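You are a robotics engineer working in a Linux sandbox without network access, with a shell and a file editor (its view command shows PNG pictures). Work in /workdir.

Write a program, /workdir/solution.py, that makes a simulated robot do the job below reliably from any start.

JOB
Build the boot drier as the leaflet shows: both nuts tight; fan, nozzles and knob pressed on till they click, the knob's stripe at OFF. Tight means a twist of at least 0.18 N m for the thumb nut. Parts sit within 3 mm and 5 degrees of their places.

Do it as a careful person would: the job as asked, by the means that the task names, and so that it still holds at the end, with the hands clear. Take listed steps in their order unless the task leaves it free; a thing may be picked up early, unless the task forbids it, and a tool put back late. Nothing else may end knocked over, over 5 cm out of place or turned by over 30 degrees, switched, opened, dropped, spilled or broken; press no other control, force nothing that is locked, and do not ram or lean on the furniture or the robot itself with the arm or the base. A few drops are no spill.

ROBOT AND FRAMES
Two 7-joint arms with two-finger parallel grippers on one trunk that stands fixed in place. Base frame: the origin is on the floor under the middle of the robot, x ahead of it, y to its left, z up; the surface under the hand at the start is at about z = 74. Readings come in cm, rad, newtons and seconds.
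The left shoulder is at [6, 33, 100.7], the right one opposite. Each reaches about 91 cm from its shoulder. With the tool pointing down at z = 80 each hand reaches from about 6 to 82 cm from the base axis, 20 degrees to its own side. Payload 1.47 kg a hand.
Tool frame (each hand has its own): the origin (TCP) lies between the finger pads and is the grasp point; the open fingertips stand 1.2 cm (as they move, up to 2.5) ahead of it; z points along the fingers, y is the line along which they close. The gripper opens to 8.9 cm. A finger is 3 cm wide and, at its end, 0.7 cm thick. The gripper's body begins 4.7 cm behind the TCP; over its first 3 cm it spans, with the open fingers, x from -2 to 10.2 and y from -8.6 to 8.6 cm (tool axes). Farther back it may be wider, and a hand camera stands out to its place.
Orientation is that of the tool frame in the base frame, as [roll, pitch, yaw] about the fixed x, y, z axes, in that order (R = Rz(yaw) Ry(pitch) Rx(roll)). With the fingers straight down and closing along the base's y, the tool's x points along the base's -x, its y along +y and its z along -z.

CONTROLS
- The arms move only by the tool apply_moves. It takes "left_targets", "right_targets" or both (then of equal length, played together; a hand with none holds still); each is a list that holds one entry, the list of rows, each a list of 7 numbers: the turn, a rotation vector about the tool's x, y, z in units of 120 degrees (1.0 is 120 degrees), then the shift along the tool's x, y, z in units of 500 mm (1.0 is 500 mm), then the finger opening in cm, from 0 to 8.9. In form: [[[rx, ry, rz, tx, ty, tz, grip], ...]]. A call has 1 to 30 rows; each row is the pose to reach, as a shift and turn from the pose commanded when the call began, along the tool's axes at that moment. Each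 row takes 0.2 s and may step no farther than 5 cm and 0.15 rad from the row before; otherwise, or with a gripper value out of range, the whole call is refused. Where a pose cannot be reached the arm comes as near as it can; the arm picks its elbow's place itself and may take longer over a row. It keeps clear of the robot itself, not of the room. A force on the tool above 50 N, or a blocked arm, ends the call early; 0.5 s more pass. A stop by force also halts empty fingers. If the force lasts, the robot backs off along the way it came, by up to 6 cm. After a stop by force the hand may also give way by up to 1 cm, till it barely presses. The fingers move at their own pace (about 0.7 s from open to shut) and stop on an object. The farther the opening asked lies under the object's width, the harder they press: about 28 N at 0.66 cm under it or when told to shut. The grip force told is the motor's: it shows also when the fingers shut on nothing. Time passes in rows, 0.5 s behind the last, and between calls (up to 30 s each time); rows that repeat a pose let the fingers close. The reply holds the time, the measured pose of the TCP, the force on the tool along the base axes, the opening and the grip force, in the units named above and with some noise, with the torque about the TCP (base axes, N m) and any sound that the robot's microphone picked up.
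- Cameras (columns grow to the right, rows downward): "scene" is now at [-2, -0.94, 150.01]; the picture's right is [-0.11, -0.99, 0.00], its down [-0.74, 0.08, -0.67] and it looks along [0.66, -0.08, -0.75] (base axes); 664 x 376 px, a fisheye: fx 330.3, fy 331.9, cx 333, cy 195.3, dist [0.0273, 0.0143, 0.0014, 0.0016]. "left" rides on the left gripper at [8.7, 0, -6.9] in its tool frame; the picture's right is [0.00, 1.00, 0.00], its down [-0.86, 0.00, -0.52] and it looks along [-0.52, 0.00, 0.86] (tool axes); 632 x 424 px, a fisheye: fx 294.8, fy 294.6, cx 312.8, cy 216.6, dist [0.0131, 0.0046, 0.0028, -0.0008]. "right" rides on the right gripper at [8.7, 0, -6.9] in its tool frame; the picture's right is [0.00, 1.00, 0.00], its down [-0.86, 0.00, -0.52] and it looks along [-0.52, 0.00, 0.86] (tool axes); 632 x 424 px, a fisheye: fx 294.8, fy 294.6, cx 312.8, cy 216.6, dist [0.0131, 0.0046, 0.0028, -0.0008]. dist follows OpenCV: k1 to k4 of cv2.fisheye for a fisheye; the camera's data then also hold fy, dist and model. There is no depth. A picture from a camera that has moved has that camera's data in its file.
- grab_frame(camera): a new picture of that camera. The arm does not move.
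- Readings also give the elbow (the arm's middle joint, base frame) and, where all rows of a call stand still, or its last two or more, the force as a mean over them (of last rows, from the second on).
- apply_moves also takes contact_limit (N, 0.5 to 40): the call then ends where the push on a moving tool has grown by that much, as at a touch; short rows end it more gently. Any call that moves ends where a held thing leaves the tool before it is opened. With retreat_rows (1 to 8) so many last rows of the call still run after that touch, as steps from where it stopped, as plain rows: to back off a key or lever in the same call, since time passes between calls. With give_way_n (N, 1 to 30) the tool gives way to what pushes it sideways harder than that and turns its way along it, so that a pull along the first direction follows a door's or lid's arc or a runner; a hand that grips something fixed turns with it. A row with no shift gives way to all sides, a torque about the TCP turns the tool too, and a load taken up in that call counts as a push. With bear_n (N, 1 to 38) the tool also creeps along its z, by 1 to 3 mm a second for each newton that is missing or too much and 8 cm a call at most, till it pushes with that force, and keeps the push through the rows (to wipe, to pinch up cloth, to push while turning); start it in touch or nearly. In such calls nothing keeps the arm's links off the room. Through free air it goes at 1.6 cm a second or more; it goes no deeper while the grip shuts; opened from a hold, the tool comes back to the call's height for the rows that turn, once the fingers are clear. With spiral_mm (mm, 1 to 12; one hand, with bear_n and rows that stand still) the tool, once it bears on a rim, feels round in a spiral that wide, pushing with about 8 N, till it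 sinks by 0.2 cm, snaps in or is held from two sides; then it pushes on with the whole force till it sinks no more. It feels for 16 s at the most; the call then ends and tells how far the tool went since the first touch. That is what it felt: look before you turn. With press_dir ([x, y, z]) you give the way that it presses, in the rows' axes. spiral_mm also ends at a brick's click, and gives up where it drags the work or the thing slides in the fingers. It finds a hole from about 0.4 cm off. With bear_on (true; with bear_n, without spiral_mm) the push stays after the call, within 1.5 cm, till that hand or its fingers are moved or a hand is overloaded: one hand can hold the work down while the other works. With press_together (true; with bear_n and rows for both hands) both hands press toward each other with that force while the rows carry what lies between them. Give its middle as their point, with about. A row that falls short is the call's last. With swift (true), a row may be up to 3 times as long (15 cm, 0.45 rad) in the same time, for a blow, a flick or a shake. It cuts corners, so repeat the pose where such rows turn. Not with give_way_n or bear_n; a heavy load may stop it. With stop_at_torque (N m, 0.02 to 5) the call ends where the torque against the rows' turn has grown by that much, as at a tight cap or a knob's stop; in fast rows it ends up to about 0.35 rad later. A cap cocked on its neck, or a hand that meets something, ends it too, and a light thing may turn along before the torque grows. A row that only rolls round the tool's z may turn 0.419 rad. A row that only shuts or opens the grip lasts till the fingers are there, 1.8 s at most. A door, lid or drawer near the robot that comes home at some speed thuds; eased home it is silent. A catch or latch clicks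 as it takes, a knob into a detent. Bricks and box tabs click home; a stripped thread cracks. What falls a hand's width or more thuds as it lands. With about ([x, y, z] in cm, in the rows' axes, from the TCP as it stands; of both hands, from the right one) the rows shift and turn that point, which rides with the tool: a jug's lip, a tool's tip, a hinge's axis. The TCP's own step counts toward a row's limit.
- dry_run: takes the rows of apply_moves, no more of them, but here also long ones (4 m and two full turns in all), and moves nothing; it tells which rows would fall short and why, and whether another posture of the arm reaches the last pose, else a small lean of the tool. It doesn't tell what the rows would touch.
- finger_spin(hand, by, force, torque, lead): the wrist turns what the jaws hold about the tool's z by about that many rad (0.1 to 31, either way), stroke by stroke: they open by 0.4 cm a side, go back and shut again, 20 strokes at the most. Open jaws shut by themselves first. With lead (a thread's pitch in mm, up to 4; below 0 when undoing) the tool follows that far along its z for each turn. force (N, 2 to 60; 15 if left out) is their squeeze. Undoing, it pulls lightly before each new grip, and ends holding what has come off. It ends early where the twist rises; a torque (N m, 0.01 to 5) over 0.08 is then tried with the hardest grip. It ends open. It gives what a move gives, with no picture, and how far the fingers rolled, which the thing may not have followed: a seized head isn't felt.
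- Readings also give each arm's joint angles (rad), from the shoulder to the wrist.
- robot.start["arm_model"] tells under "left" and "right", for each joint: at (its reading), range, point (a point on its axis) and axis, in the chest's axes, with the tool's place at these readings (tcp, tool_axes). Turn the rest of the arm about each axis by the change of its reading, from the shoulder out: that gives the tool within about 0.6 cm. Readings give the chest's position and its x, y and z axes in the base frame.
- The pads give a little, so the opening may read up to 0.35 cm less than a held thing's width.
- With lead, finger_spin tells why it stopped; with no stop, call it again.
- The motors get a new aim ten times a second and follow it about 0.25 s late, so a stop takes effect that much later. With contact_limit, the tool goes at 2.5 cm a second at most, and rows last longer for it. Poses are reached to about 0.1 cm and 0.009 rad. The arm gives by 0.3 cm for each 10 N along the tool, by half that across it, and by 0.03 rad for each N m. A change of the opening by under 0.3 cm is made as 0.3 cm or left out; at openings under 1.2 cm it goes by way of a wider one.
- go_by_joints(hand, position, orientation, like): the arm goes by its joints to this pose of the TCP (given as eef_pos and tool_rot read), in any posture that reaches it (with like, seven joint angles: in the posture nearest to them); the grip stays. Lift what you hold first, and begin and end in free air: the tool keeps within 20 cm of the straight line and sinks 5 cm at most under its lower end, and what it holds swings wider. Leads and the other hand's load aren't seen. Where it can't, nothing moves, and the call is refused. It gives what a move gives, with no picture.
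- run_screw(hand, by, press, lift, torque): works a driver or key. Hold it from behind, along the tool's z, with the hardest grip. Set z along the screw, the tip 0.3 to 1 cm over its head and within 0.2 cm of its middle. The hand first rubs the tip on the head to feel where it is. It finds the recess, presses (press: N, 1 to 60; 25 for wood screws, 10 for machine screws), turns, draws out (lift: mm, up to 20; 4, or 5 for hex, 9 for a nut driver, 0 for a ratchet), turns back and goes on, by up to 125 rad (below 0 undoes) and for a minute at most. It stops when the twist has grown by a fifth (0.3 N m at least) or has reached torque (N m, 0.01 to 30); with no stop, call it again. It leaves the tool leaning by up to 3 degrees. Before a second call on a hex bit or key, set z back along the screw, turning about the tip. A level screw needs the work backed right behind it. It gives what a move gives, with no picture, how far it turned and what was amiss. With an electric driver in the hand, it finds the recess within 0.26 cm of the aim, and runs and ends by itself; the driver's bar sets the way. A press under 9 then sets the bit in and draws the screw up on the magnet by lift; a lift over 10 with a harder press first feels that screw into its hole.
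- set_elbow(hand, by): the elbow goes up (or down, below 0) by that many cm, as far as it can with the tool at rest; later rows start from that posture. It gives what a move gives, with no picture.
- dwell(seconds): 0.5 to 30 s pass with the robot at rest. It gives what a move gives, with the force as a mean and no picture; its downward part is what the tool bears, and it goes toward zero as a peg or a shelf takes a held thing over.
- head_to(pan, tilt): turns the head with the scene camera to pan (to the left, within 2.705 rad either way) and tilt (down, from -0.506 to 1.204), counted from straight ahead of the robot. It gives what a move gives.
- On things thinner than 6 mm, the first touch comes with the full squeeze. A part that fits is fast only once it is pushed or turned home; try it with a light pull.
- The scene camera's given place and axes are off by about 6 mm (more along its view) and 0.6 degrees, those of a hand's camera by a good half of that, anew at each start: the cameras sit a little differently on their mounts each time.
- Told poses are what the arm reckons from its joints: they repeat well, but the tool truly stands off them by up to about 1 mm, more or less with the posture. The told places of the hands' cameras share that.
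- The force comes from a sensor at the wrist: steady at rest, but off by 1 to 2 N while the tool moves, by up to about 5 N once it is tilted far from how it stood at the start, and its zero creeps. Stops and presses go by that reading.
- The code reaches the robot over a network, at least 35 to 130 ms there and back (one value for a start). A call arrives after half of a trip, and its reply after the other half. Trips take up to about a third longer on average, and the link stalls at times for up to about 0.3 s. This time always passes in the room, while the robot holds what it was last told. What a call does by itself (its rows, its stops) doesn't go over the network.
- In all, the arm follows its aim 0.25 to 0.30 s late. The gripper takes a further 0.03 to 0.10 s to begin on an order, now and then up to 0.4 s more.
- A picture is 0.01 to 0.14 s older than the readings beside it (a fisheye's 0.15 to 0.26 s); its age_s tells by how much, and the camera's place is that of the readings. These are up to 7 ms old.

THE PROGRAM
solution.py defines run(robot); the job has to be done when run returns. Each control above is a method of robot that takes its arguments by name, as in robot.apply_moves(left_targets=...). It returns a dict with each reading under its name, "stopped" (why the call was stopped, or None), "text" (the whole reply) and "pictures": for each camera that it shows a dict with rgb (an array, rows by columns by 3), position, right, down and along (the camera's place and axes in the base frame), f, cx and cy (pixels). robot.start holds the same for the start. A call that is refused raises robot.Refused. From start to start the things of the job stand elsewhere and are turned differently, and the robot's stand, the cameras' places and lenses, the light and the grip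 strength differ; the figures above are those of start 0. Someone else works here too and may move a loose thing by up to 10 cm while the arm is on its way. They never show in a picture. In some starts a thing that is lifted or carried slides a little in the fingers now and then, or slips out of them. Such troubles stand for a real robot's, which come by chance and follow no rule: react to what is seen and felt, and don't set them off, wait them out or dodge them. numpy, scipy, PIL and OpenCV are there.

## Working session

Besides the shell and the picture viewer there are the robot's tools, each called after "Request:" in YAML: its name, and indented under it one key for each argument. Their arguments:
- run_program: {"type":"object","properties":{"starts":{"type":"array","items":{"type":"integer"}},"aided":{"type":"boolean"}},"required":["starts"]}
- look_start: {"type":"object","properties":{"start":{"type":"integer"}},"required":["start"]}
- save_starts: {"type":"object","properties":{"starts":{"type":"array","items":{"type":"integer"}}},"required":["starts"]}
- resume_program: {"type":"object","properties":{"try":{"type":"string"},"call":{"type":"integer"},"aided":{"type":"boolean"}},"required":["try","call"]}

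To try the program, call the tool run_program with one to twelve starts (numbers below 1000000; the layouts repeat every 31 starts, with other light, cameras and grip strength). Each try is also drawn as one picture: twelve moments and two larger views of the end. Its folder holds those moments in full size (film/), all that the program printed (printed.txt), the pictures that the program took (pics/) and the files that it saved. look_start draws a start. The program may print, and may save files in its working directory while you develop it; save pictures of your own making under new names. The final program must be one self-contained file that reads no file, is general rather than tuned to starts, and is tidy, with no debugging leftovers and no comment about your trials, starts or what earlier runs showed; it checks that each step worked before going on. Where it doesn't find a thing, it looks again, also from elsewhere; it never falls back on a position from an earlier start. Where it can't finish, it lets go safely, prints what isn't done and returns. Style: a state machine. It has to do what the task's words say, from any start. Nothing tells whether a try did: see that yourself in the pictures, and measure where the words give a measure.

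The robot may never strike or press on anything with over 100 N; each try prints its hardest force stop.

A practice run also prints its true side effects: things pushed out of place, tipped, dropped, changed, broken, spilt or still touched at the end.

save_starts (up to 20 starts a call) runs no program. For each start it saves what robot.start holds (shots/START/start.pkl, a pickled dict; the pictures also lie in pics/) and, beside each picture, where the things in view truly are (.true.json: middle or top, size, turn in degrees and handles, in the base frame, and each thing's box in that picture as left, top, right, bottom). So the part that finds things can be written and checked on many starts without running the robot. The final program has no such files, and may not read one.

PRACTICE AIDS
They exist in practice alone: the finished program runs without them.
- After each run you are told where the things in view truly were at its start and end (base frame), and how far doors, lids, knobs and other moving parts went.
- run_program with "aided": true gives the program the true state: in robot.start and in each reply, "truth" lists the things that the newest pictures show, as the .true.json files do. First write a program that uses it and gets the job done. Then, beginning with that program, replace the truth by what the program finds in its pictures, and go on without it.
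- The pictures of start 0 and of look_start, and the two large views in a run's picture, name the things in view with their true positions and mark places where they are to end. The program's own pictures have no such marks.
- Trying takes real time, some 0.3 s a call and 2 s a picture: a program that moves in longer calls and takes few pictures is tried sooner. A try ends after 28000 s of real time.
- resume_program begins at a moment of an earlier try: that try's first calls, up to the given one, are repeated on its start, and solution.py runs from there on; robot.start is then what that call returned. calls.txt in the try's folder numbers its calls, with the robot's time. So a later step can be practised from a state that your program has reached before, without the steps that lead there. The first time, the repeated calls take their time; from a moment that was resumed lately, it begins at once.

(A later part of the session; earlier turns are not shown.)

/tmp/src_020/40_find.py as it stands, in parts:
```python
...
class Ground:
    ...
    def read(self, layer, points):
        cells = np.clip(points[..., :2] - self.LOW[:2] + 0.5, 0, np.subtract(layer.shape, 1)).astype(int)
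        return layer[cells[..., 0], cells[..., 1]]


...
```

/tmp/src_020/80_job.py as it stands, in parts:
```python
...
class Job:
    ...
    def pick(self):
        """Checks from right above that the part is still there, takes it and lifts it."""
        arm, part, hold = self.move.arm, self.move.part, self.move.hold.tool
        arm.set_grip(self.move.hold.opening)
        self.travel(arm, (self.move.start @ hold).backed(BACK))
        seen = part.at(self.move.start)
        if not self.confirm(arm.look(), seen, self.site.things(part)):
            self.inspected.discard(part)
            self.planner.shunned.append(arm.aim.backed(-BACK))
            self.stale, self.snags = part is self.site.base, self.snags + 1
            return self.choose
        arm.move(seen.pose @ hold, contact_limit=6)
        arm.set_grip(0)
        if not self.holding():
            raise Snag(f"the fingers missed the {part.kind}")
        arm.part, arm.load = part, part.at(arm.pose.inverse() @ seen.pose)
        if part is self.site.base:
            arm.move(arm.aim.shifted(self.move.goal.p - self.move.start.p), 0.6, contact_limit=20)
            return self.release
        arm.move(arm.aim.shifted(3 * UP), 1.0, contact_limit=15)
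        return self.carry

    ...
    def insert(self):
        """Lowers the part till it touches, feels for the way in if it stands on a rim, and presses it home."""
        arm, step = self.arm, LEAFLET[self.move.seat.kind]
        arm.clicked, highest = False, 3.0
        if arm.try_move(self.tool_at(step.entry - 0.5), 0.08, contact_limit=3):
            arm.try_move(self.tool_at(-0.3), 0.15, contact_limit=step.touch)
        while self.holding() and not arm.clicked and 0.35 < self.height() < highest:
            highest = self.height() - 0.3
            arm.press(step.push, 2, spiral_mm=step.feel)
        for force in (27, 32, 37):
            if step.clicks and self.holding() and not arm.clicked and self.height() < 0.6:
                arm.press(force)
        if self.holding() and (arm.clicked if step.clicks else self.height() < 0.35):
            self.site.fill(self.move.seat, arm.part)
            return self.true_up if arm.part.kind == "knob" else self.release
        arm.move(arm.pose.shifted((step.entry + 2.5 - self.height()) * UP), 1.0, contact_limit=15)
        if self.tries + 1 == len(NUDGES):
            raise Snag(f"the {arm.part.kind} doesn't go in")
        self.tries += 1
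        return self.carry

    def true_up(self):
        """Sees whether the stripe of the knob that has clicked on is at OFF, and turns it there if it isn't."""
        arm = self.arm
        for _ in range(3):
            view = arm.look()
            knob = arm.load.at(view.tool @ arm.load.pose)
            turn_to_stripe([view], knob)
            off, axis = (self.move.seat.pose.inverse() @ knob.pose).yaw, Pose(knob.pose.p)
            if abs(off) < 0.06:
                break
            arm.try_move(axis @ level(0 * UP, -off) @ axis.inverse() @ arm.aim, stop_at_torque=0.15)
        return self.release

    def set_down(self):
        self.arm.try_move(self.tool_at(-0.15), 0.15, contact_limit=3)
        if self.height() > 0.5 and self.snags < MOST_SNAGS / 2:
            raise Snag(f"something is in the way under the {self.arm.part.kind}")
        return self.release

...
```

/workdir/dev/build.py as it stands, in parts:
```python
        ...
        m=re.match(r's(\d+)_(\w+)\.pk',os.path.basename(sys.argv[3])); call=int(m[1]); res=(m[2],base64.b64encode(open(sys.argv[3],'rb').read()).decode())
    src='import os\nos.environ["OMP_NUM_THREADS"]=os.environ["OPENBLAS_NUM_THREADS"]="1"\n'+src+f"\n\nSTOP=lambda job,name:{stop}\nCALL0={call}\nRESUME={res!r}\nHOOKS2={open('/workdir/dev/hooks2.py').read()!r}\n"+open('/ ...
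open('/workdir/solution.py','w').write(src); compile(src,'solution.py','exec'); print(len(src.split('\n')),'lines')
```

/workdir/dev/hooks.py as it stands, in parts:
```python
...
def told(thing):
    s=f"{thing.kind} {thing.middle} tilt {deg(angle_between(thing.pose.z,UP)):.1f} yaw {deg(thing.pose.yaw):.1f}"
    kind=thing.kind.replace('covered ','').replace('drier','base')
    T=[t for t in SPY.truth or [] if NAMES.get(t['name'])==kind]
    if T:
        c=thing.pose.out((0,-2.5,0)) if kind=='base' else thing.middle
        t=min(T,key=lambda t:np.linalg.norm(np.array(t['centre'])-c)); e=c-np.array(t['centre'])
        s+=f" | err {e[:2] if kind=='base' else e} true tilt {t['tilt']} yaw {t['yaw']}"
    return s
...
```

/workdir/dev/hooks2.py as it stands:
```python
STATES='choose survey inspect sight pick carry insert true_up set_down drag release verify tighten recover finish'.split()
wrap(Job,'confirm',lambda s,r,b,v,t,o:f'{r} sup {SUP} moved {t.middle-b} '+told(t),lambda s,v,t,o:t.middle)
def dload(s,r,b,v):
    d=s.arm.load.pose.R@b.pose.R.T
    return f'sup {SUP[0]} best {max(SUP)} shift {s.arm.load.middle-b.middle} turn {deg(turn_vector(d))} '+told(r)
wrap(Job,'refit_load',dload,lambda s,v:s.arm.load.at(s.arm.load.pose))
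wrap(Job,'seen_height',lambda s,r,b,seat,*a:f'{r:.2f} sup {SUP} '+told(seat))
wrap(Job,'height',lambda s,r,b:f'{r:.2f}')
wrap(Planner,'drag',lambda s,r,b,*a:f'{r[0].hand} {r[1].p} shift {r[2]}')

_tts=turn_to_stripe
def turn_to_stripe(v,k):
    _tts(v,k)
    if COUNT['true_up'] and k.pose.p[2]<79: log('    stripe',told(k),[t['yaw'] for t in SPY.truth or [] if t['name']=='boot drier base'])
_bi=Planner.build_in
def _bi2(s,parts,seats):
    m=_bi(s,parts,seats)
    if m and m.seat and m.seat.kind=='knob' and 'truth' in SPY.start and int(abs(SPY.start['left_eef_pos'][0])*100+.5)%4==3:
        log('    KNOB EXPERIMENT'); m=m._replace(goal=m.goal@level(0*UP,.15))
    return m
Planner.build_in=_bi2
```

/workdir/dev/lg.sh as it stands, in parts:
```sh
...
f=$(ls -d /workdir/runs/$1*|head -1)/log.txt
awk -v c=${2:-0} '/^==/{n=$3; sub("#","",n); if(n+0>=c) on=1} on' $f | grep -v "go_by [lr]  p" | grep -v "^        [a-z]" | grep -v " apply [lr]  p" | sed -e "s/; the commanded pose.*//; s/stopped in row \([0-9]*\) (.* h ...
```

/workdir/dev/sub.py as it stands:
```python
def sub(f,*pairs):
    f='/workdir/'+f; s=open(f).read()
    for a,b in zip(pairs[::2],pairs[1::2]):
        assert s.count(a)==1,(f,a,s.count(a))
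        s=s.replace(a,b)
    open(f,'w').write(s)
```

```bash
cd /workdir && f(){ sed -n "$2p" runs/020_start$1/log.txt | grep -v "^        [a-z]" | sed -e "s/; the commanded pose.*//; s/stopped in row \([0-9]*\) (.* hand): the force on the tool changed by as much as was asked/TOUCH\1/; s/'contact_limit': /cl/; s/ cpu .*//; s/ true tilt/ T/; s/  */ /g; s/q\[.*\]//" | cut -c1-210; echo ----; }; f 7 350,368; f 7 728,745; f 22 436,452; f 22 478,492;  f 22 520,540; f 18 44,60
```

```text
 #247 815s apply r p[ 51.87 -34.09 93.89] F[-0.4 -0.1 -0.1] w8.87  
 #248 818s go_by r p[ 50.08 -30.45 86.58] F[-0.3 -0.5 0.2] w8.87  
 find_again [2.2s] True moved [ 0.07 -0.05 -0. ] knob [ 50. -30.77 75.91] tilt 0.0 yaw 54.3
 build_in [0.7s] knob right tool tilt 0/0 from [ 50. -30.77 74.9 ] to [50.41 -6.96 77.91] SEAT width 2.68 open 3.9 holdcost 0.0 hold p [0. 0. 3.38]
 KNOB EXPERIMENT
== pick #249 818s
 #250 822s apply r p[ 50.09 -30.47 86.59] F[-0.3 -0.6 0. ] w3.84  
 #251 823s apply r p[ 50.09 -30.45 88.59] F[-0.2 -0.1 -0.3] w3.84  
 #252 825s go_by r p[ 50. -30.75 83.71] F[-0.2 -0.2 0.2] w3.84  
 confirm [0.1s] True sup [0.62, 0.63] moved [-0.09 0. -0. ] knob [ 49.91 -30.77 75.9 ] tilt 0.2 yaw 56.2
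 #254 828s apply r {cl6} p[ 49.92 -30.77 78.27] F[-0.3 -0.2 -0.2] w3.84 
 #255 830s apply r p[ 49.92 -30.77 78.28] F[-0.3 -0.3 0.1] w2.75  
 #256 832s apply r {cl15} p[ 49.89 -30.77 81.3 ] F[-0.7 -0.2 -0.3] w2.75 
== carry #256 832s
 #257 834s apply r p[ 44.27 -31.05 89.28] F[-0.2 -0.2 -0.5] w2.75  
 #258 836s go_by r p[ 48.24 -12.29 89.11] F[-0.7 1.2 0.2] w0.0  {'heard': 'thud'} stopped (right hand): the held thing left the tool
!! SNAG the right arm stopped: stopped (right hand): the held thing left the tool
== recover #258 836s
 #259 837s apply r p[ 48.32 -12.65 89.09] F[-0.5 0. -0.1] w1.21  
----
 confirm [0.4s] True sup [0.63, 0.63] moved [-0.03 -0.02 -0.02] drier [46.41 2.58 78.23] tilt 0.0 yaw -18.8
 seen_height [0.5s] 0.02 sup [0.63, 0.63, 0.69, 0.69, 0.7, 0.3] nozzle [53.3 7.31 96.43] tilt 0.0 yaw -18.8
 build_in [1.7s] nozzle right tool tilt 0/90 from [ 43.83 -25.19 76.7 ] to [41.13 2.59 89.03] SEAT width 3.6 open 4.8 holdcost 0.4 hold p [-1.72 0. 2.8 ]
== pick #518 1422s
 #519 1427s apply r p[ 50.19 -3.35 109.51] F[-0.2 -0.4 0.9] w4.79  
 #520 1428s apply r p[ 49.07 -4.09 111.44] F[ 0.1 -0.6 0.8] w4.79  
 #521 1430s go_by r p[ 44.4 -15.05 93.3 ] F[ 0.3 -1. 0.5] w4.79  
 #522 1432s go_by r p[ 41.24 -26.43 85.87] F[ 0. -0.9 0.7] w4.79  
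 #523 1433s apply r {cl8} p[ 41.32 -26.47 83.92] F[ 0.1 -0.4 0.6] w4.79 
 confirm [0.1s] True sup [0.71, 0.71] moved [ 0.06 -0.01 -0.01] nozzle [ 41.73 -26.26 76.69] tilt 89.8 yaw -154.4
 #525 1436s apply r {cl6} p[ 41.36 -26.47 78.44] F[ 0.2 -0.8 0.8] w4.79 
 #526 1438s apply r p[ 41.45 -26.46 78.43] F[ 0. -1.1 0.6] w3.52  
 #527 1440s apply r {cl15} p[ 41.34 -26.45 81.43] F[ 0.1 -0.7 0.3] w3.52 
== carry #527 1440s
 #528 1442s apply r p[ 41.34 -26.43 83.43] F[-0.1 -0.8 0.3] w0.09  stopped in row 2 (right hand): the held thing left the tool
!! SNAG the right arm stopped: stopped in row 2 (right hand): the held thing left the tool
== recover #528 1442s
 #529 1443s apply r p[ 41.35 -26.43 83.44] F[ 0. -0.9 0.6] w1.28  
----
== verify #313 893s
 confirm [0.4s] True sup [0.56, 0.56] moved [ 0.04 0.01 -0.01] drier [60.73 0.65 78.24] tilt 0.3 yaw 14.3 | err [0.04 0.17] T 0 yaw 14.0
 seen_height [0.6s] 0.11 sup [0.56, 0.56, 0.66, 0.66, 0.66, 0.63] short tube [66. 0.2 85.14] tilt 0.3 yaw 14.3 | err [ 0. 0.1 -0.06] T 0 yaw -79.0
 build_in [1.6s] short tube right tool tilt 15/15 from [ 50.39 -47.43 74. ] to [56.31 -2.24 80.02] SEAT width 2.78 open 4.0 holdcost 0.0 hold p [0.25 0. 8.14]
== pick #314 893s
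 #315 896s apply r p[65.24 -1.17 95.69] F[0.1 0.2 1.1] w4.01  
 #316 900s go_by r p[ 51.06 -45.94 89.45] F[ 0.2 0.5 -0.6] w4.01  
 #317 902s apply r {cl8} p[ 51.1 -45.92 87.43] F[ 0.1 -0.1 -0.4] w4.01 
 confirm [0.1s] True sup [0.7, 0.7] moved [-0.05 -0.08 0. ] short tube [ 50.34 -47.5 79.1 ] tilt 0.2 yaw 64.9 | err [-0.06 -0.1 0. ] T 0 yaw -125.0
 #319 905s apply r {cl6} p[ 50.44 -47.28 82.15] F[-0.1 0.5 -0.7] w4.01 
 #320 906s apply r p[ 50.45 -47.27 82.17] F[ 0. 0.4 -0.1] w2.75  
 #321 908s apply r {cl15} p[ 50.44 -47.2 85.14] F[ 0. 0.3 -0.8] w2.75 
== carry #321 908s
 #322 910s apply r p[ 50.45 -47.2 93.2 ] F[ 0. 0.3 -0.4] w2.75  
 #323 913s go_by r p[57.71 -9.97 94.6 ] F[-0.4 1.8 0.6] w0.0  {'heard': 'thud'} stopped (right hand): the held thing left the tool
!! SNAG the right arm stopped: stopped (right hand): the held thing left the tool
== recover #323 913s
----
== inspect #353 948s
 #354 970s go_by r p[ 67.82 -16.44 87.41] F[ 0.3 -0.2 0.7] w8.87  
 #356 973s go_by r p[68.93 -9.98 88.69] F[0.3 0.6 0.8] w8.87  
 find_again [1.6s] True moved [-0.21 -0.16 -0. ] short tube [ 67.6 -10.83 75.39] tilt 90.0 yaw 97.2 | err [ 0.1 0.07 -0.01] T 90 yaw -83.0
 build_in [0.7s] short tube right tool tilt 15/90 from [ 62.54 -11.48 75.39] to [56.48 -2.24 80.05] SEAT width 2.78 open 4.0 holdcost 0.6 hold p [2.08 0. 7.2 ]
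== pick #357 973s
 #358 976s apply r p[ 68.92 -10. 88.7 ] F[0.3 0.2 0.7] w4.01  
 #359 978s apply r p[ 68.9 -10.02 90.67] F[0.3 0.6 0.4] w4.01  
 #360 979s go_by r p[ 69.96 -12.43 82.78] F[ 0.7 -0.3 0.9] w4.01  
 confirm [0.1s] True sup [0.68, 0.68] moved [-0. 0.06 0. ] short tube [ 67.6 -10.78 75.39] tilt 90.1 yaw -82.6 | err [ 0.1 0.12 -0.01] T 90 yaw -83.0
 #362 982s apply r {cl6} p[ 69.8 -11.29 77.68] F[ 0.3 -1.4 0.3] w3.94 TOUCH3
!! SNAG the right arm stopped: TOUCH3
== recover #362 982s
 #363 984s apply r {cl10} p[ 69.94 -12.1 80.69] F[ 0.5 -0.1 0.5] w4.01 
----
 find_again [1.9s] True moved [-0.21 -0.06 0. ] short tube [ 67.54 -10.82 75.39] tilt 90.0 yaw 97.3 | err [ 0.04 0.08 -0.01] T 90 yaw -83.0
 build_in [0.9s] NONE
 set_aside [4.9s] short tube left tool tilt 47/45 from [ 62.48 -11.47 75.39] to [62.27 34.48 76.29] spot tilt 90 width 2.78 open 4.0 holdcost 2.8 hold p [2.25 0. 6.51]
== pick #395 1040s
 #396 1050s apply l p[ 38. 46.01 109.97] F[0.4 0.6 0.2] w4.01  
 #397 1052s go_by r p[ 37.91 -46. 110.01] F[0.5 0.5 0.2] w8.87  
 #398 1054s apply l p[ 38.01 45.99 111.98] F[0.1 0.5 0.4] w4.01  
 #399 1057s go_by l p[ 62.48 29.27 108.36] F[-0.3 0.4 0.4] w4.01  
 #400 1059s go_by l p[ 65.22 -12.64 96.3 ] F[-0.4 0.5 0.8] w4.01  
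 #401 1066s apply l {cl8} p[ 65.3 -12.72 81.34] F[-0.9 0.1 0.3] w4.01 
 confirm [0.1s] True sup [0.76, 0.76] moved [-0.05 -0.05 0.01] short tube [ 67.49 -10.88 75.4 ] tilt 90.0 yaw -82.5 | err [-0.01 0.02 -0. ] T 90 yaw -83.0
 #403 1070s apply l {cl6} p[ 68.95 -11.39 77.67] F[-0.9 -2.5 1.7] w3.94 
 #404 1071s apply l p[ 68.96 -11.29 77.56] F[-0.9 0.4 0.4] w2.72  
 #405 1073s apply l {cl15} p[ 68.97 -11.27 80.57] F[-0.9 0.5 0.2] w2.72 
== carry #405 1073s
 #406 1077s apply l p[ 68.96 -11.28 103.63] F[-0.9 0.3 0.5] w2.72  
 #407 1083s go_by l p[ 67.01 30.05 108.66] F[0.6 0.3 0.3] w2.72  
 #408 1094s apply l {cl8} p[67. 30.02 83.19] F[0.2 0.3 0.4] w0.0 {'heard': 'thud'} stopped in row 9 (left hand): the held thing left the tool
!! SNAG the left arm stopped: stopped in row 9 (left hand): the held thing left the tool
== recover #408 1094s
 #409 1094s apply l p[67.01 30.03 83.22] F[0.2 0.4 0.4] w1.19  
----
 #36 91s go_by r p[56.62 11.51 89.06] F[-0.2 0. -0.6] w8.88  
 find_again [1.3s] True moved [-0.06 0.03 0. ] fan [56.11 10.66 76.6 ] tilt 0.0 yaw 115.7 | err [0.11 0.06 0. ] T 0 yaw 100.0
 build_in [0.9s] fan right tool tilt 0/0 from [56.11 10.66 74.9 ] to [59.02 -7.63 75.8 ] SEAT width 1.78 open 3.0 holdcost 0.0 hold p [-0. 0. 4.5]
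== pick #37 91s
 #38 95s apply r p[56.66 11.47 89.08] F[-0.1 -0.1 -0.5] w2.96  
 #39 96s go_by r p[56.11 10.7 84.98] F[-0.1 0.2 0.1] w2.96  
 confirm [0.1s] True sup [0.66, 0.66] moved [-0.07 -0.02 0.01] fan [56.03 10.64 76.61] tilt 0.1 yaw -94.3 | err [0.03 0.04 0.01] T 0 yaw 100.0
 #41 100s apply r {cl6} p[56.06 10.65 79.4 ] F[-0.2 -0.1 -0.1] w2.96 
 #42 101s apply r p[56.05 10.65 79.4 ] F[-0.3 -0.1 0.1] w1.79  
 #43 103s apply r {cl15} p[56.04 10.62 82.39] F[-0.3 0. -0.5] w1.79 
== carry #43 103s
 #44 105s apply r p[56.02 10.59 93.42] F[-0.4 -0.1 -0.3] w1.79  
 #45 107s apply r p[54.95 9.7 95.47] F[-0.2 0.1 -0.1] w1.79  
 #46 109s go_by r p[59.1 -7.11 89.84] F[-0.2 -0.2 -0.2] w0.0  {'heard': 'thud'} stopped (right hand): the held thing left the tool
!! SNAG the right arm stopped: stopped (right hand): the held thing left the tool
== recover #46 109s
 #47 110s apply r p[59.11 -7.07 89.88] F[-0.4 -0.1 -0.1] w1.2  
----
```

```bash
cd /workdir && python3 - <<'E'
exec(open('dev/sub.py').read())
s=open('src/80_job.py').read()
sub('src/80_job.py',"    def true_up"+s.split("    def true_up")[1].split("    def set_down")[0],"",
"""            return self.true_up if arm.part.kind == "knob" else self.release
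""","""            return self.release
""")
h=open('dev/hooks2.py').read().replace(' true_up','').split('\n_tts=')[0]; open('dev/hooks2.py','w').write(h)
E
awk 'length>120{print FILENAME":"FNR": ("length") "$0}' src/*.py
```

```text
src/10_shape.py:51: (121)         return np.vstack([inner, outer]) - self.middle, np.r_[np.full(100, 0.01), np.full(len(outer), -0.5 / len(outer))]
src/15_parts.py:35: (127)     boxes += [box for s in (-1, 1) for box in ((WHITE, 0, s * 7.3, 11.5, 0.2, 0, RIM), (WHITE, s * 11.3, 0, 0.2, 7.5, 0, RIM))]
src/30_fit.py:67: (125)     told = joined([tool.inverse() @ Pose(p["position"], turn(turn_vector(np.transpose([p["right"], p["down"], p["along"]]))))
src/40_find.py:151: (129)         return max(gain, 0) / area * np.mean(gaps > -0.3) * (1 if gaps.min() < 1 or skin[:, 2].min() < LEVELS[-1] + 0.3 else 0.5)
src/40_find.py:173: (132)         taken = self.ground.read(swollen(np.maximum.accumulate(self.ground.height) > TABLE, 1) | ~swollen(self.ground.top, 1), grid)
src/40_find.py:180: (135)             votes = ndimage.gaussian_filter(votes, (size, size, 0.5)) - 0.8 * ndimage.gaussian_filter(votes, (4 * size, 4 * size, 0.5))
src/40_find.py:186: (121)                     votes[np.linalg.norm((grid - found[-1])[..., :2], axis=-1) < max(2.5, 0.5 * SHAPES[kind].radius)] = 0
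src/40_find.py:207: (127)             R = turn(CHANCE.normal(size=(1200, 3)) * 3) if rest is None else level(0 * UP, CHANCE.uniform(0, 7, 1200)).R @ rest
src/40_find.py:208: (138)             places = seed - np.einsum("nij,nj->ni", R, CHANCE.choice(shape.skin, 1200) - shape.middle) + CHANCE.normal(size=(1200, 3)) / 2
src/40_find.py:269: (123)         return sorted([Find(trust * self.likeness(thing), trust, thing) if np.linalg.norm(thing.middle - taken.middle) < 12
src/50_kin.py:66: (127)         spare = np.minimum(q - self.low, self.high - q) - np.where(q > 0, (0, 0, 0, 0.25, 0, 0.5, 0), (0, 0, 0, 0, 0, 0.25, 0))
src/50_kin.py:67: (121)         strain = 8 * np.exp(-spare / 0.15).sum(1) + 4 * np.exp((0.62 - q[:, 3]) / 0.15) + np.exp(-np.abs(q[:, 5]) / 0.15)
src/55_holds.py:6: (122) END_ON = {"nozzle": (45, 60), **dict.fromkeys(LENGTH, (-30, -15, 0))}  # tilts at which the camera sees a held part end-on
src/55_holds.py:30: (124)     return [Hold(cost, Pose(point, frame @ turn([0, tilt, 0]) @ DOWN).backed(tip_ahead(width) - depth), width, width + PLAY)
src/55_holds.py:49: (126)         return pinches(0, 1.78, 2.7, [0], 0.7) + pinches(0.6, 1.78, 3, slight[1:], 0.35) + pinches(3, 7.3, 1.2, any_tilt, 0.6)
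src/55_holds.py:74: (122)              for cost, tool, width, opening in plain_holds(kind) for offset in offsets for less in (0, 0.6)[:1 + cramped]]
src/60_site.py:139: (124)             against = risk + 6 * np.exp(-room / 3) + np.linalg.norm(places - (48, 0.7 * part.middle[1], TABLE), axis=1) / 25
src/65_plan.py:37: (122)     """Chooses holds, moves, places to look from and ways through the air that the arms can reach and that hit nothing."""
src/65_plan.py:58: (126)         """The cost of tool poses for each arm, with the way back and the way up from them; endless if out of the question."""
src/65_plan.py:81: (121)         """The cost of the best chain of up to three moves from a start by way of spots to a goal, and its first move."""
src/65_plan.py:164: (125)             gaps = [min([4] + [other.distance(skin).min() for other in others if other not in site.boards]) for skin in path]
src/65_plan.py:165: (122)             clear = site.room(path, others).min() > -0.2 and site.ground.read(site.ground.inland, part.middle + shift) > 3
src/65_plan.py:236: (123)         """The shortest free way to a tool pose: a pose to move straight to, then poses and postures to go to by joints."""
src/70_arm.py:13: (123)         self.kinematics = Kinematics(self.reply["arm_model"][hand], self.reply["chest position"], self.reply["chest axes"])
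src/70_arm.py:53: (121)         """Goes to the goal by the joints; a way that the robot refuses is gone in halves, the shortest ones straight."""
src/80_job.py:5: (122) NUDGES = np.array([(0, 0), (0.15, 0), (-0.15, 0), (0, 0.13), (0, -0.13), (0.3, 0), (-0.3, 0)])  # to the camera and across
src/80_job.py:236: (124)         print("Not done: " + ", ".join(f"{n} x {kind}" for kind, n in left.items()) if left else "The boot drier is built.")
```

```bash
cd /workdir; wc -l src/*.py; awk 'length>120{print FILENAME":"FNR": "$0}' src/*.py
```

```text
   104 src/00_head.py
   223 src/10_shape.py
    65 src/15_parts.py
   105 src/20_view.py
    85 src/30_fit.py
   294 src/40_find.py
    70 src/50_kin.py
    83 src/55_holds.py
   146 src/60_site.py
   254 src/65_plan.py
    95 src/70_arm.py
   362 src/80_job.py
  1886 total
src/10_shape.py:51:         return np.vstack([inner, outer]) - self.middle, np.r_[np.full(100, 0.01), np.full(len(outer), -0.5 / len(outer))]
src/15_parts.py:35:     boxes += [box for s in (-1, 1) for box in ((WHITE, 0, s * 7.3, 11.5, 0.2, 0, RIM), (WHITE, s * 11.3, 0, 0.2, 7.5, 0, RIM))]
src/30_fit.py:67:     told = joined([tool.inverse() @ Pose(p["position"], turn(turn_vector(np.transpose([p["right"], p["down"], p["along"]]))))
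src/40_find.py:151:         return max(gain, 0) / area * np.mean(gaps > -0.3) * (1 if gaps.min() < 1 or skin[:, 2].min() < LEVELS[-1] + 0.3 else 0.5)
src/40_find.py:173:         taken = self.ground.read(swollen(np.maximum.accumulate(self.ground.height) > TABLE, 1) | ~swollen(self.ground.top, 1), grid)
src/40_find.py:180:             votes = ndimage.gaussian_filter(votes, (size, size, 0.5)) - 0.8 * ndimage.gaussian_filter(votes, (4 * size, 4 * size, 0.5))
src/40_find.py:186:                     votes[np.linalg.norm((grid - found[-1])[..., :2], axis=-1) < max(2.5, 0.5 * SHAPES[kind].radius)] = 0
src/40_find.py:207:             R = turn(CHANCE.normal(size=(1200, 3)) * 3) if rest is None else level(0 * UP, CHANCE.uniform(0, 7, 1200)).R @ rest
src/40_find.py:208:             places = seed - np.einsum("nij,nj->ni", R, CHANCE.choice(shape.skin, 1200) - shape.middle) + CHANCE.normal(size=(1200, 3)) / 2
src/40_find.py:269:         return sorted([Find(trust * self.likeness(thing), trust, thing) if np.linalg.norm(thing.middle - taken.middle) < 12
src/50_kin.py:66:         spare = np.minimum(q - self.low, self.high - q) - np.where(q > 0, (0, 0, 0, 0.25, 0, 0.5, 0), (0, 0, 0, 0, 0, 0.25, 0))
src/50_kin.py:67:         strain = 8 * np.exp(-spare / 0.15).sum(1) + 4 * np.exp((0.62 - q[:, 3]) / 0.15) + np.exp(-np.abs(q[:, 5]) / 0.15)
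src/55_holds.py:6: END_ON = {"nozzle": (45, 60), **dict.fromkeys(LENGTH, (-30, -15, 0))}  # tilts at which the camera sees a held part end-on
src/55_holds.py:30:     return [Hold(cost, Pose(point, frame @ turn([0, tilt, 0]) @ DOWN).backed(tip_ahead(width) - depth), width, width + PLAY)
src/55_holds.py:49:         return pinches(0, 1.78, 2.7, [0], 0.7) + pinches(0.6, 1.78, 3, slight[1:], 0.35) + pinches(3, 7.3, 1.2, any_tilt, 0.6)
src/55_holds.py:74:              for cost, tool, width, opening in plain_holds(kind) for offset in offsets for less in (0, 0.6)[:1 + cramped]]
src/60_site.py:139:             against = risk + 6 * np.exp(-room / 3) + np.linalg.norm(places - (48, 0.7 * part.middle[1], TABLE), axis=1) / 25
src/65_plan.py:37:     """Chooses holds, moves, places to look from and ways through the air that the arms can reach and that hit nothing."""
src/65_plan.py:58:         """The cost of tool poses for each arm, with the way back and the way up from them; endless if out of the question."""
src/65_plan.py:81:         """The cost of the best chain of up to three moves from a start by way of spots to a goal, and its first move."""
src/65_plan.py:164:             gaps = [min([4] + [other.distance(skin).min() for other in others if other not in site.boards]) for skin in path]
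src/65_plan.py:165:             clear = site.room(path, others).min() > -0.2 and site.ground.read(site.ground.inland, part.middle + shift) > 3
src/65_plan.py:236:         """The shortest free way to a tool pose: a pose to move straight to, then poses and postures to go to by joints."""
src/70_arm.py:13:         self.kinematics = Kinematics(self.reply["arm_model"][hand], self.reply["chest position"], self.reply["chest axes"])
src/70_arm.py:53:         """Goes to the goal by the joints; a way that the robot refuses is gone in halves, the shortest ones straight."""
src/80_job.py:5: NUDGES = np.array([(0, 0), (0.15, 0), (-0.15, 0), (0, 0.13), (0, -0.13), (0.3, 0), (-0.3, 0)])  # to the camera and across
src/80_job.py:236:         print("Not done: " + ", ".join(f"{n} x {kind}" for kind, n in left.items()) if left else "The boot drier is built.")
```

```bash
cd /workdir; cat dev/build.py; cat src/00_head.py src/10_shape.py src/15_parts.py
```

```text
"""build.py final | dev [stop-expr] [resume.pk]"""
import glob,sys,base64,os,re
src='\n\n\n'.join(open(f).read().strip('\n') for f in sorted(glob.glob('/workdir/src/*.py')))+'\n'
if sys.argv[1]=='dev':
    stop=sys.argv[2] if len(sys.argv)>2 and sys.argv[2] else 'False'; res=None; call=0
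    if len(sys.argv)>3:
        m=re.match(r's(\d+)_(\w+)\.pk',os.path.basename(sys.argv[3])); call=int(m[1]); res=(m[2],base64.b64encode(open(sys.argv[3],'rb').read()).decode())
    src='import os\nos.environ["OMP_NUM_THREADS"]=os.environ["OPENBLAS_NUM_THREADS"]="1"\n'+src+f"\n\nSTOP=lambda job,name:{stop}\nCALL0={call}\nRESUME={res!r}\nHOOKS2={open('/workdir/dev/hooks2.py').read()!r}\n"+open('/workdir/dev/hooks.py').read()
open('/workdir/solution.py','w').write(src); compile(src,'solution.py','exec'); print(len(src.split('\n')),'lines')
"""Builds the boot drier: fan, filters, cover, nuts, knob, long tubes, short tubes, nozzles.

Lengths are in cm, angles in rad, forces in N. Every part is found in the hand cameras' pictures by
fitting its shape, and every step is a state that checks its own result before the next one begins.
"""
import collections
import functools
import itertools
import operator

import cv2
import numpy as np
from scipy import ndimage
from scipy.spatial.transform import Rotation

UP = np.array([0.0, 0.0, 1.0])
HANDS = ("left", "right")
CHANCE = np.random.default_rng(1)


# ---------------------------------------------------------------- geometry

def unit(v):
    v = np.asarray(v, float)
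    return v / (np.linalg.norm(v, axis=-1, keepdims=True) + 1e-12)


def turn(vector):
    vector = np.array(vector, float)
    return Rotation.from_rotvec(vector.reshape(-1, 3)).as_matrix().reshape(vector.shape + (3,))


def turn_vector(R):
    return Rotation.from_matrix(np.array(R).reshape(-1, 3, 3)).as_rotvec().reshape(R.shape[:-1])


def turn_onto(a, b):
    """The smallest turn that takes direction a to direction b."""
    axis = np.cross(a, b) + 1e-7 * np.cross(a, [0.6, 0.7, 0.39])
    return turn(unit(axis * 1e6) * angle_between(a, b)[..., None])


def angle_between(a, b):
    return np.arctan2(np.linalg.norm(np.cross(a, b), axis=-1), np.sum(np.multiply(a, b), axis=-1))


class Pose:
    """A place and three axes, or an array of them; poses chain with @."""

    def __init__(self, p=(0, 0, 0), R=np.eye(3)):
        p, R = np.array(p, float), np.array(R, float)
        many = np.broadcast_shapes(p.shape[:-1], R.shape[:-2])
        self.p, self.R = np.broadcast_to(p, many + (3,)), np.broadcast_to(R, many + (3, 3))

    def __matmul__(self, other):
        return Pose((self.R @ other.p[..., None])[..., 0] + self.p, self.R @ other.R)

    def __getitem__(self, index):
        return Pose(self.p[index], self.R[index])

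    def __len__(self):
        return len(self.p)

    def flat(self):
        return Pose(self.p.reshape(-1, 3), self.R.reshape(-1, 3, 3))

    def inverse(self):
        return Pose(-(self.p[..., None, :] @ self.R)[..., 0, :], np.swapaxes(self.R, -1, -2))

    def out(self, points):
        points = np.asarray(points, float)
        return points @ np.swapaxes(self.R, -1, -2) + (self.p if points.ndim == 1 else self.p[..., None, :])

    def into(self, points):
        return (np.asarray(points, float) - self.p) @ self.R

    def shifted(self, shift):
        return Pose(self.p + shift, self.R)

    def backed(self, distance):
        return self.shifted(-np.asarray(distance)[..., None] * self.z)

    @property
    def z(self):
        return self.R[..., 2]

    @property
    def yaw(self):
        return np.arctan2(self.R[..., 1, 0], self.R[..., 0, 0])


def level(p, yaw=0.0):
    return Pose(p, turn(np.multiply.outer(yaw, UP)))


def joined(poses):
    poses = [pose.flat() for pose in poses]
    return Pose(np.concatenate([pose.p for pose in poses]), np.concatenate([pose.R for pose in poses]))


def circle(n):
    return np.arange(n) * 2 * np.pi / n


# What a surface or a pixel can look like. GLOW is orange or brass so bright that they can't be told apart.
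PAINTS = WOOD, PALE, ORANGE, BRASS, GLOW, TEAL, GREEN, WHITE, GREY, DARK, NONE = range(11)


def spread(length, pitch):
    """Evenly spaced shares of a length, about a pitch apart, as a column."""
    n = max(1, round(length / pitch))
    return (np.arange(n)[:, None] + 0.5) / n


class Shape:
    """A solid of boxes and turned bodies, with points on its skin and the edges that a camera can see on it.

    A box is (paint, x, y, half x, half y, bottom, top), a turned body (paint, x, y, [(radius, z), ...]),
    and a ring (x, y, radius, z, facing) is the rim of a hole in a face that looks up (1) or down (-1).
    A vague body is a turned one that takes up room but has no edges of its own, such as a wreath of blades.
    """

    def __init__(self, boxes=(), turned=(), rings=(), vague=(), pitch=0.3):
        self.boxes = np.array([(x, y, (a + b) / 2, hx, hy, (b - a) / 2)
                               for _, x, y, hx, hy, a, b in boxes]).reshape(-1, 6)
        cones = np.array([(x, y, r, a, s, b, paint) for paint, x, y, line in [*turned, *vague]
                          for (r, a), (s, b) in zip(line, line[1:]) if b > a]).reshape(-1, 7)
        x, y, r, a, s, b = cones.T[:6]
        self.cones = cones[:len(cones) - len(vague)]
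        self.rods = np.stack([x, y, (a + b) / 2, np.minimum(r, s), np.maximum(r, s), (b - a) / 2], 1)
        self.pitch, self.runs, self.patches, self.pieces = pitch, [], [], []
        for (paint, *_), box in zip(boxes, self.boxes):
            self.add_box(paint, box[:3], box[3:])
            self.pieces.append((paint, np.concatenate([run[0] for run in self.runs[-12:]])))
        for body in [*turned, *vague]:
            paint, x, y, line = body
            self.add_turned(paint, x, y, np.array([(0, line[0][1]), *line, (0, line[-1][1])], float))
            self.pieces.append((paint, np.concatenate([run[0] for run in self.runs[-len(line):]])))
            if body in vague:
                del self.runs[-len(line):]
        for x, y, r, z, facing in rings:
            self.add_circle(NONE, x, y, r, z, (0, facing), (0, facing))
        self.points, self.along, self.face_a, self.face_b, self.paint = map(np.concatenate, zip(*self.runs))
        self.sharp = ((self.face_a * self.face_b).sum(1) < 0.6) | (self.paint == NONE)
        self.middle = (self.points.min(0) + self.points.max(0)) / 2
        self.radius = np.linalg.norm(self.points - self.middle, axis=1).max()
        self.skin = np.concatenate(self.patches + [self.points[::2]])

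    def probes(self):
        """Points about the middle: on the skin, with weights above 0, and just clear of it, with weights below 0."""
        inner = CHANCE.choice(self.skin, 100)
        outer = CHANCE.choice(self.skin, 2000) + 1.2 * unit(CHANCE.normal(size=(2000, 3)))
        outer = outer[self.distance(outer) > 0.9][:100]
        return np.vstack([inner, outer]) - self.middle, np.r_[np.full(100, 0.01), np.full(len(outer), -0.5 / len(outer))]

    def add_run(self, paint, *columns):
        n = len(columns[0])
        self.runs.append([np.broadcast_to(c, (n, 3)) for c in columns] + [np.full(n, paint)])

    def add_box(self, paint, middle, half):
        for k, side in itertools.product(range(3), (-1, 1)):
            along, a, b = np.roll(np.eye(3), -k, axis=0) * [[1], [side], [1]]
            for c in (b, -b):
                shares = 2 * spread(2 * half[k], self.pitch) - 1
                self.add_run(paint, middle + (a + c + shares * along) * half, along, a, c)
            s, t = (2 * spread(2 * half @ e, 4 * self.pitch) - 1 for e in (along, b))
            self.patches.append((middle + (a + s[:, None] * along + t * b) * half).reshape(-1, 3))

    def add_turned(self, paint, x, y, line):
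        normals = unit(np.diff(line, axis=0))[:, ::-1] * [1, -1]
        for (r, z), below, above in zip(line[1:-1], normals, normals[1:]):
            self.add_circle(paint, x, y, r, z, below, above)
        for a, b in zip(line, line[1:]):
            for r, z in a + (b - a) * spread(np.linalg.norm(b - a), 4 * self.pitch):
                t = circle(max(3, round(1.6 * r / self.pitch)))
                self.patches.append((x, y, z) + r * np.stack([np.cos(t), np.sin(t), 0 * t], 1))

    def add_circle(self, paint, x, y, r, z, below, above):
        t = circle(max(16, round(2 * np.pi * r / self.pitch)))
        out = np.stack([np.cos(t), np.sin(t), 0 * t], 1)
        self.add_run(paint, (x, y, z) + r * out, np.cross(UP, out),
                     below[0] * out + below[1] * UP, above[0] * out + above[1] * UP)

    def distance(self, points):
        """Signed distance of points from the surface."""
        x, y, z = np.moveaxis(points, -1, 0)
        best = np.full(x.shape, np.inf)
        for cx, cy, cz, hx, hy, hz in self.boxes:
            a, b, c = np.abs(x - cx) - hx, np.abs(y - cy) - hy, np.abs(z - cz) - hz
            beyond = np.sqrt(np.maximum(a, 0) ** 2 + np.maximum(b, 0) ** 2 + np.maximum(c, 0) ** 2)
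            best = np.minimum(best, beyond + np.minimum(np.maximum(np.maximum(a, b), c), 0))
        for cx, cy, cz, _, r, hz in self.rods:
            a, c = np.sqrt((x - cx) ** 2 + (y - cy) ** 2) - r, np.abs(z - cz) - hz
            beyond = np.sqrt(np.maximum(a, 0) ** 2 + np.maximum(c, 0) ** 2)
            best = np.minimum(best, beyond + np.minimum(np.maximum(a, c), 0))
        return best

    def hides(self, points, eye, grow=0.0):
        """Which points this solid, grown by so much, hides from the eye."""
        d = (eye - points + 1e-9)[:, None]
        o = points[:, None] - self.boxes[:, :3]
        mid, half = -o / d, np.maximum(self.boxes[:, 3:] + grow, 0) / np.abs(d)
        hidden = (np.maximum((mid - half).max(-1), 0) < np.minimum((mid + half).min(-1), 1)).any(1)
        o = points[:, None] - self.rods[:, :3]
        dd = (d[..., :2] ** 2).sum(-1)
        mid = -(o[..., :2] * d[..., :2]).sum(-1) / dd
        half = mid ** 2 - ((o[..., :2] ** 2).sum(-1) - np.maximum(self.rods[:, 3] + grow, 0) ** 2) / dd
        half = np.sqrt(np.maximum(half, 0))
        z_mid, z_half = -o[..., 2] / d[..., 2], (self.rods[:, 5] + grow / 3) / np.abs(d[..., 2])
        enter, leave = np.maximum(mid - half, z_mid - z_half), np.minimum(mid + half, z_mid + z_half)
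        return hidden | (np.maximum(enter, 0) < np.minimum(leave, 1)).any(1)

    def edges(self, eye):
        """Points on the visible edges, their directions, the way out of the outline (none on creases), their paints."""
        sight = unit(eye - self.points)
        a, b = (self.face_a * sight).sum(1), (self.face_b * sight).sum(1)
        outline = (a > 0) != (b > 0)
        keep = outline | ((a > 0.08) & (b > 0.08) & self.sharp)
        outward = (self.face_a + self.face_b) * outline[:, None]
        found = [(self.points[keep], self.along[keep], outward[keep], self.paint[keep])]
        for x, y, r, low, s, high, paint in self.cones:
            e = eye - (x, y, low)
            cosine = (r + (s - r) / (high - low) * e[2]) / (np.hypot(e[0], e[1]) + 1e-9)
            shares = spread(np.hypot(high - low, s - r), self.pitch)
            for side in (-1, 1) if abs(cosine) < 0.97 else ():
                t = np.arctan2(e[1], e[0]) + side * np.arccos(cosine)
                out, each = np.array([np.cos(t), np.sin(t), 0]), np.ones_like(shares)
                run, normal = (s - r) * out + (high - low) * UP, (high - low) * out - (s - r) * UP
                found.append(((x, y, low) + r * out + shares * run, each * unit(run), each * unit(normal),
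                              np.full(len(shares), int(paint))))
        points, along, outward, paint = map(np.concatenate, zip(*found))
        seen = ~self.hides(points, eye, -0.06)
        return points[seen], along[seen], outward[seen], paint[seen]


class Thing:
    """A shape at a pose."""

    def __init__(self, kind, pose, shape=None):
        self.kind, self.pose, self.shape = kind, pose, shape or SHAPES[kind]

    @property
    def middle(self):
        return self.pose.out(self.shape.middle)

    @property
    def skin(self):
        return self.pose.out(self.shape.skin)

    def at(self, pose):
        return Thing(self.kind, pose, self.shape)

    def distance(self, points):
        return self.shape.distance(self.pose.into(points))

    def hides(self, points, eye, grow=0.0):
        sight = eye - points
        share = np.clip(((self.middle - points) * sight).sum(1) / (sight ** 2).sum(1), 0, 1)
        near = np.linalg.norm(points + share[:, None] * sight - self.middle, axis=1) < self.shape.radius + 1
        if near.any():
            near[near] = self.shape.hides(self.pose.into(points[near]), self.pose.into(eye), grow)
        return near


class Group:
    """Several things as one rigid shape, in the frame of the first."""

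    def __init__(self, things):
        self.members = [thing.at(things[0].pose.inverse() @ thing.pose) for thing in things]
        self.middle, self.radius = things[0].shape.middle, things[0].shape.radius

    def edges(self, eye):
        found = []
        for member in self.members:
            points, along, outward, paint = member.shape.edges(member.pose.into(eye))
            points, seen = member.pose.out(points), np.ones(len(points), bool)
            for other in self.members:
                if other is not member:
                    seen[seen] = ~other.hides(points[seen], eye, 0.05)
            found.append((points[seen], along[seen] @ member.pose.R.T, outward[seen] @ member.pose.R.T, paint[seen]))
        return [np.concatenate(column) for column in zip(*found)]


# ---------------------------------------------------------------- the gripper

WIDE = 8.9


def tip_ahead(opening):
    """How far the fingertips stand ahead of the TCP; they swing forward as they close."""
    return np.sqrt(5.5 ** 2 - (opening / 2 - 0.89) ** 2) - 3.0


@functools.lru_cache(maxsize=None)
def gripper_shape(opening):
    """Fingers, links and body, without the camera and the wrist."""
    tip, side = tip_ahead(opening), opening / 2
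    boxes = [(NONE, 0, 0, 2.5, 5.1, -9, -4.7), (NONE, 0, 0, 3.7, 5.0, -15.5, -9), (NONE, -4.6, 0, 1.3, 1.8, -11.9, -8)]
    for s in (-1, 1):
        boxes += [(NONE, 0, s * (side + 0.38), 1.5, 0.38, tip - 1.3, tip),
                  (NONE, 0, s * (side + 0.55), 1.5, 0.55, tip - 4.2, tip - 1.3),
                  (NONE, 0, s * (side + 0.8), 1.45, 0.8, tip - 7.5, tip - 4.2),
                  (NONE, 0, s * (side + 1.9), 0.75, 0.8, tip - 7.5, tip - 4.3),
                  (NONE, 0, s * (side + 3.4), 0.75, 0.9, tip - 8.6, tip - 5.7)]
    return Shape(boxes, pitch=0.4)


class FingerOutline:
    """The outline that the wide open fingers show to their own camera."""

    LINES = [((-1.4, 0, -0.155), (1.3, 0, -0.132)), ((-1.5, 0.054, -0.2), (-1.5, 0.047, -3.3)),
             ((1.3, 0.27, 0.106), (1.3, 0.62, 0.106)), ((1.3, 0.913, -0.15), (1.3, 0.915, -1.4)),
             ((1.3, 1.012, -1.9), (1.3, 1.021, -3.6))]

    def __init__(self, opening, eye):
        self.middle, points, along = eye, [], []
        for (a, b), side in itertools.product(np.array(self.LINES), ([1, 1, 1], [1, -1, 1])):
            shares = spread(np.linalg.norm(b - a), 0.1)
            points.append((a + (b - a) * shares + (0, opening / 2, tip_ahead(opening))) * side)
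            along.append(np.ones_like(shares) * unit(b - a) * side)
        self.points, self.along = np.concatenate(points), np.concatenate(along)

    def edges(self, eye):
        return self.points, self.along, 0 * self.along, np.full(len(self.points), NONE)


# ---------------------------------------------------------------- the parts
# The base's x runs along its length and its y away from the timer panel; a part's z points up as it is built in.

TABLE = 74.0
LEVELS = TABLE + np.array([0.0, 0.9, 1.7])
RIM, DECK = 5.6, 6.05
STUDS = [(-9.8, 0.0), (9.8, 0.0)]
SLOTS = [-6.2, 6.2]
TIMER = (7.0, -10.2)
BACK_SOCKETS = [(-5.0, 4.2), (5.0, 4.2)]
FRONT_SOCKETS = [(-5.0, -4.2), (5.0, -4.2)]
LENGTH = {"long tube": 15.2, "short tube": 10.2}
SPIGOT = 1.2


def tube_shape(paint, length):
    return Shape(turned=[(paint, 0, 0, [(1.27, 0), (1.39, 0.3), (1.39, length - SPIGOT)]),
                         (DARK, 0, 0, [(1.0, length - SPIGOT), (1.0, length)])], pitch=0.25)


def cover_solids(z):
    sockets = BACK_SOCKETS + FRONT_SOCKETS
    return ([(DARK, 0, 0, 11.5, 7.5, z, z + 0.45), (DARK, 0, 0, 2.1, 0.65, z + 0.45, z + 2.55)],
            [(DARK, *at, [(1.78, z + 0.45), (1.78, z + 2.9)]) for at in sockets],
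            [(*at, 1.41, z + 2.9, 1) for at in sockets] + [(*at, 0.39, z + 0.45, 1) for at in STUDS])


def base_shape(covered):
    boxes = [(TEAL, 0, -10, 11.5, 2.5, 0, 3.85)]
    turned = [(GREY, *TIMER, [(0.26, 3.85), (0.26, 4.9)])] + [(GREY, *at, [(0.28, RIM), (0.28, 7.6)]) for at in STUDS]
    if covered:
        lid = cover_solids(RIM)
        return Shape(boxes + [(WHITE, 0, 0, 11.5, 7.5, 0, RIM)] + lid[0], turned + lid[1], lid[2], pitch=0.35)
    boxes += [(WHITE, 0, 0, 11.5, 7.5, 0, 0.9)]
    boxes += [box for s in (-1, 1) for box in ((WHITE, 0, s * 7.3, 11.5, 0.2, 0, RIM), (WHITE, s * 11.3, 0, 0.2, 7.5, 0, RIM))]
    boxes += [(WHITE, x + d, y, 0.17, 0.5, 0.9, 4.5) for x in SLOTS for d in (-0.92, 0.92) for y in (-6.7, 6.7)]
    turned += [(GREY, 0, 0, [(2.0, 0.9), (2.0, 1.78)]), (GREY, 0, 0, [(0.26, 1.78), (0.26, 2.55)])]
    return Shape(boxes, turned + [(WHITE, *at, [(0.8, 0.9), (0.8, RIM)]) for at in STUDS], pitch=0.4)


SHAPES = {
    "base": base_shape(False),
    "covered base": base_shape(True),
    "cover": Shape(*cover_solids(0), pitch=0.35),
    "fan": Shape(turned=[(ORANGE, 0, 0, [(3.8, 0), (3.8, 0.22)]), (ORANGE, 0, 0, [(0.89, 0.22), (0.89, 3.4)])],
                 rings=[(0, 0, 0.28, 3.4, 1)], vague=[(ORANGE, 0, 0, [(3.75, 0.3), (3.65, 1.8)])], pitch=0.2),
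    "filter": Shape([(GREEN, 0, 0, 0.7, 7.05, 0, 4.45)] + [(DARK, x, 0, 0.01, 5.85, 0.73, 3.73) for x in (-0.7, 0.7)],
                    pitch=0.25),
    "nut": Shape(turned=[(BRASS, 0, 0, [(0.7, 0), (0.7, 0.5)]), (BRASS, 0, 0, [(1.27, 0.5), (1.27, 1.5)])],
                 rings=[(0, 0, 0.29, 1.5, 1), (0, 0, 0.29, 0, -1)], pitch=0.15),
    "knob": Shape([(WHITE, -0.61, 0, 0.67, 0.17, 1.9, 2.01)], [(DARK, 0, 0, [(1.38, 0), (1.28, 2.0)])], pitch=0.15),
    "stripe": Shape([(WHITE, -0.63, 0, 0.67, 0.16, 1.97, 2.01)], pitch=0.06),
    "long tube": tube_shape(TEAL, LENGTH["long tube"]),
    "short tube": tube_shape(WHITE, LENGTH["short tube"]),
    "nozzle": Shape(turned=[(ORANGE, 0, 0, [(1.6, 0), (1.6, 1.2), (1.8, 1.8), (1.8, 3.83), (1.4, 4.52), (0.7, 4.8)])],
                    rings=[(0, 0, 1.07, 0, -1)], pitch=0.2),
    "tube board": Shape([(WOOD, 0, 0, 16, 12, 0, 0.9), (WOOD, 8.3, 4, 6.8, 7, 0.9, 2.7)],
                        rings=[(x, y, 1.45, 2.7, 1) for x in (4.5, 11.5) for y in (0.5, 7.5)], pitch=0.5),
    "cover board": Shape([(WOOD, 0, 0, 16, 13, 0, 0.9)] + [(WOOD, 7.5, y, 6.5, 0.45, 0.9, 1.7) for y in (-7.3, 7.3)]
                         + [(WOOD, x + d, 4, 0.15, 3, 0.9, 1.9) for x in (-5, -11.5) for d in (-0.9, 0.9)], pitch=0.5),
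}
BASES = ("base", "covered base")
BOARDS = {"tube board": 0, "cover board": 57}  # about how far to the left of the tube board each one lies
```

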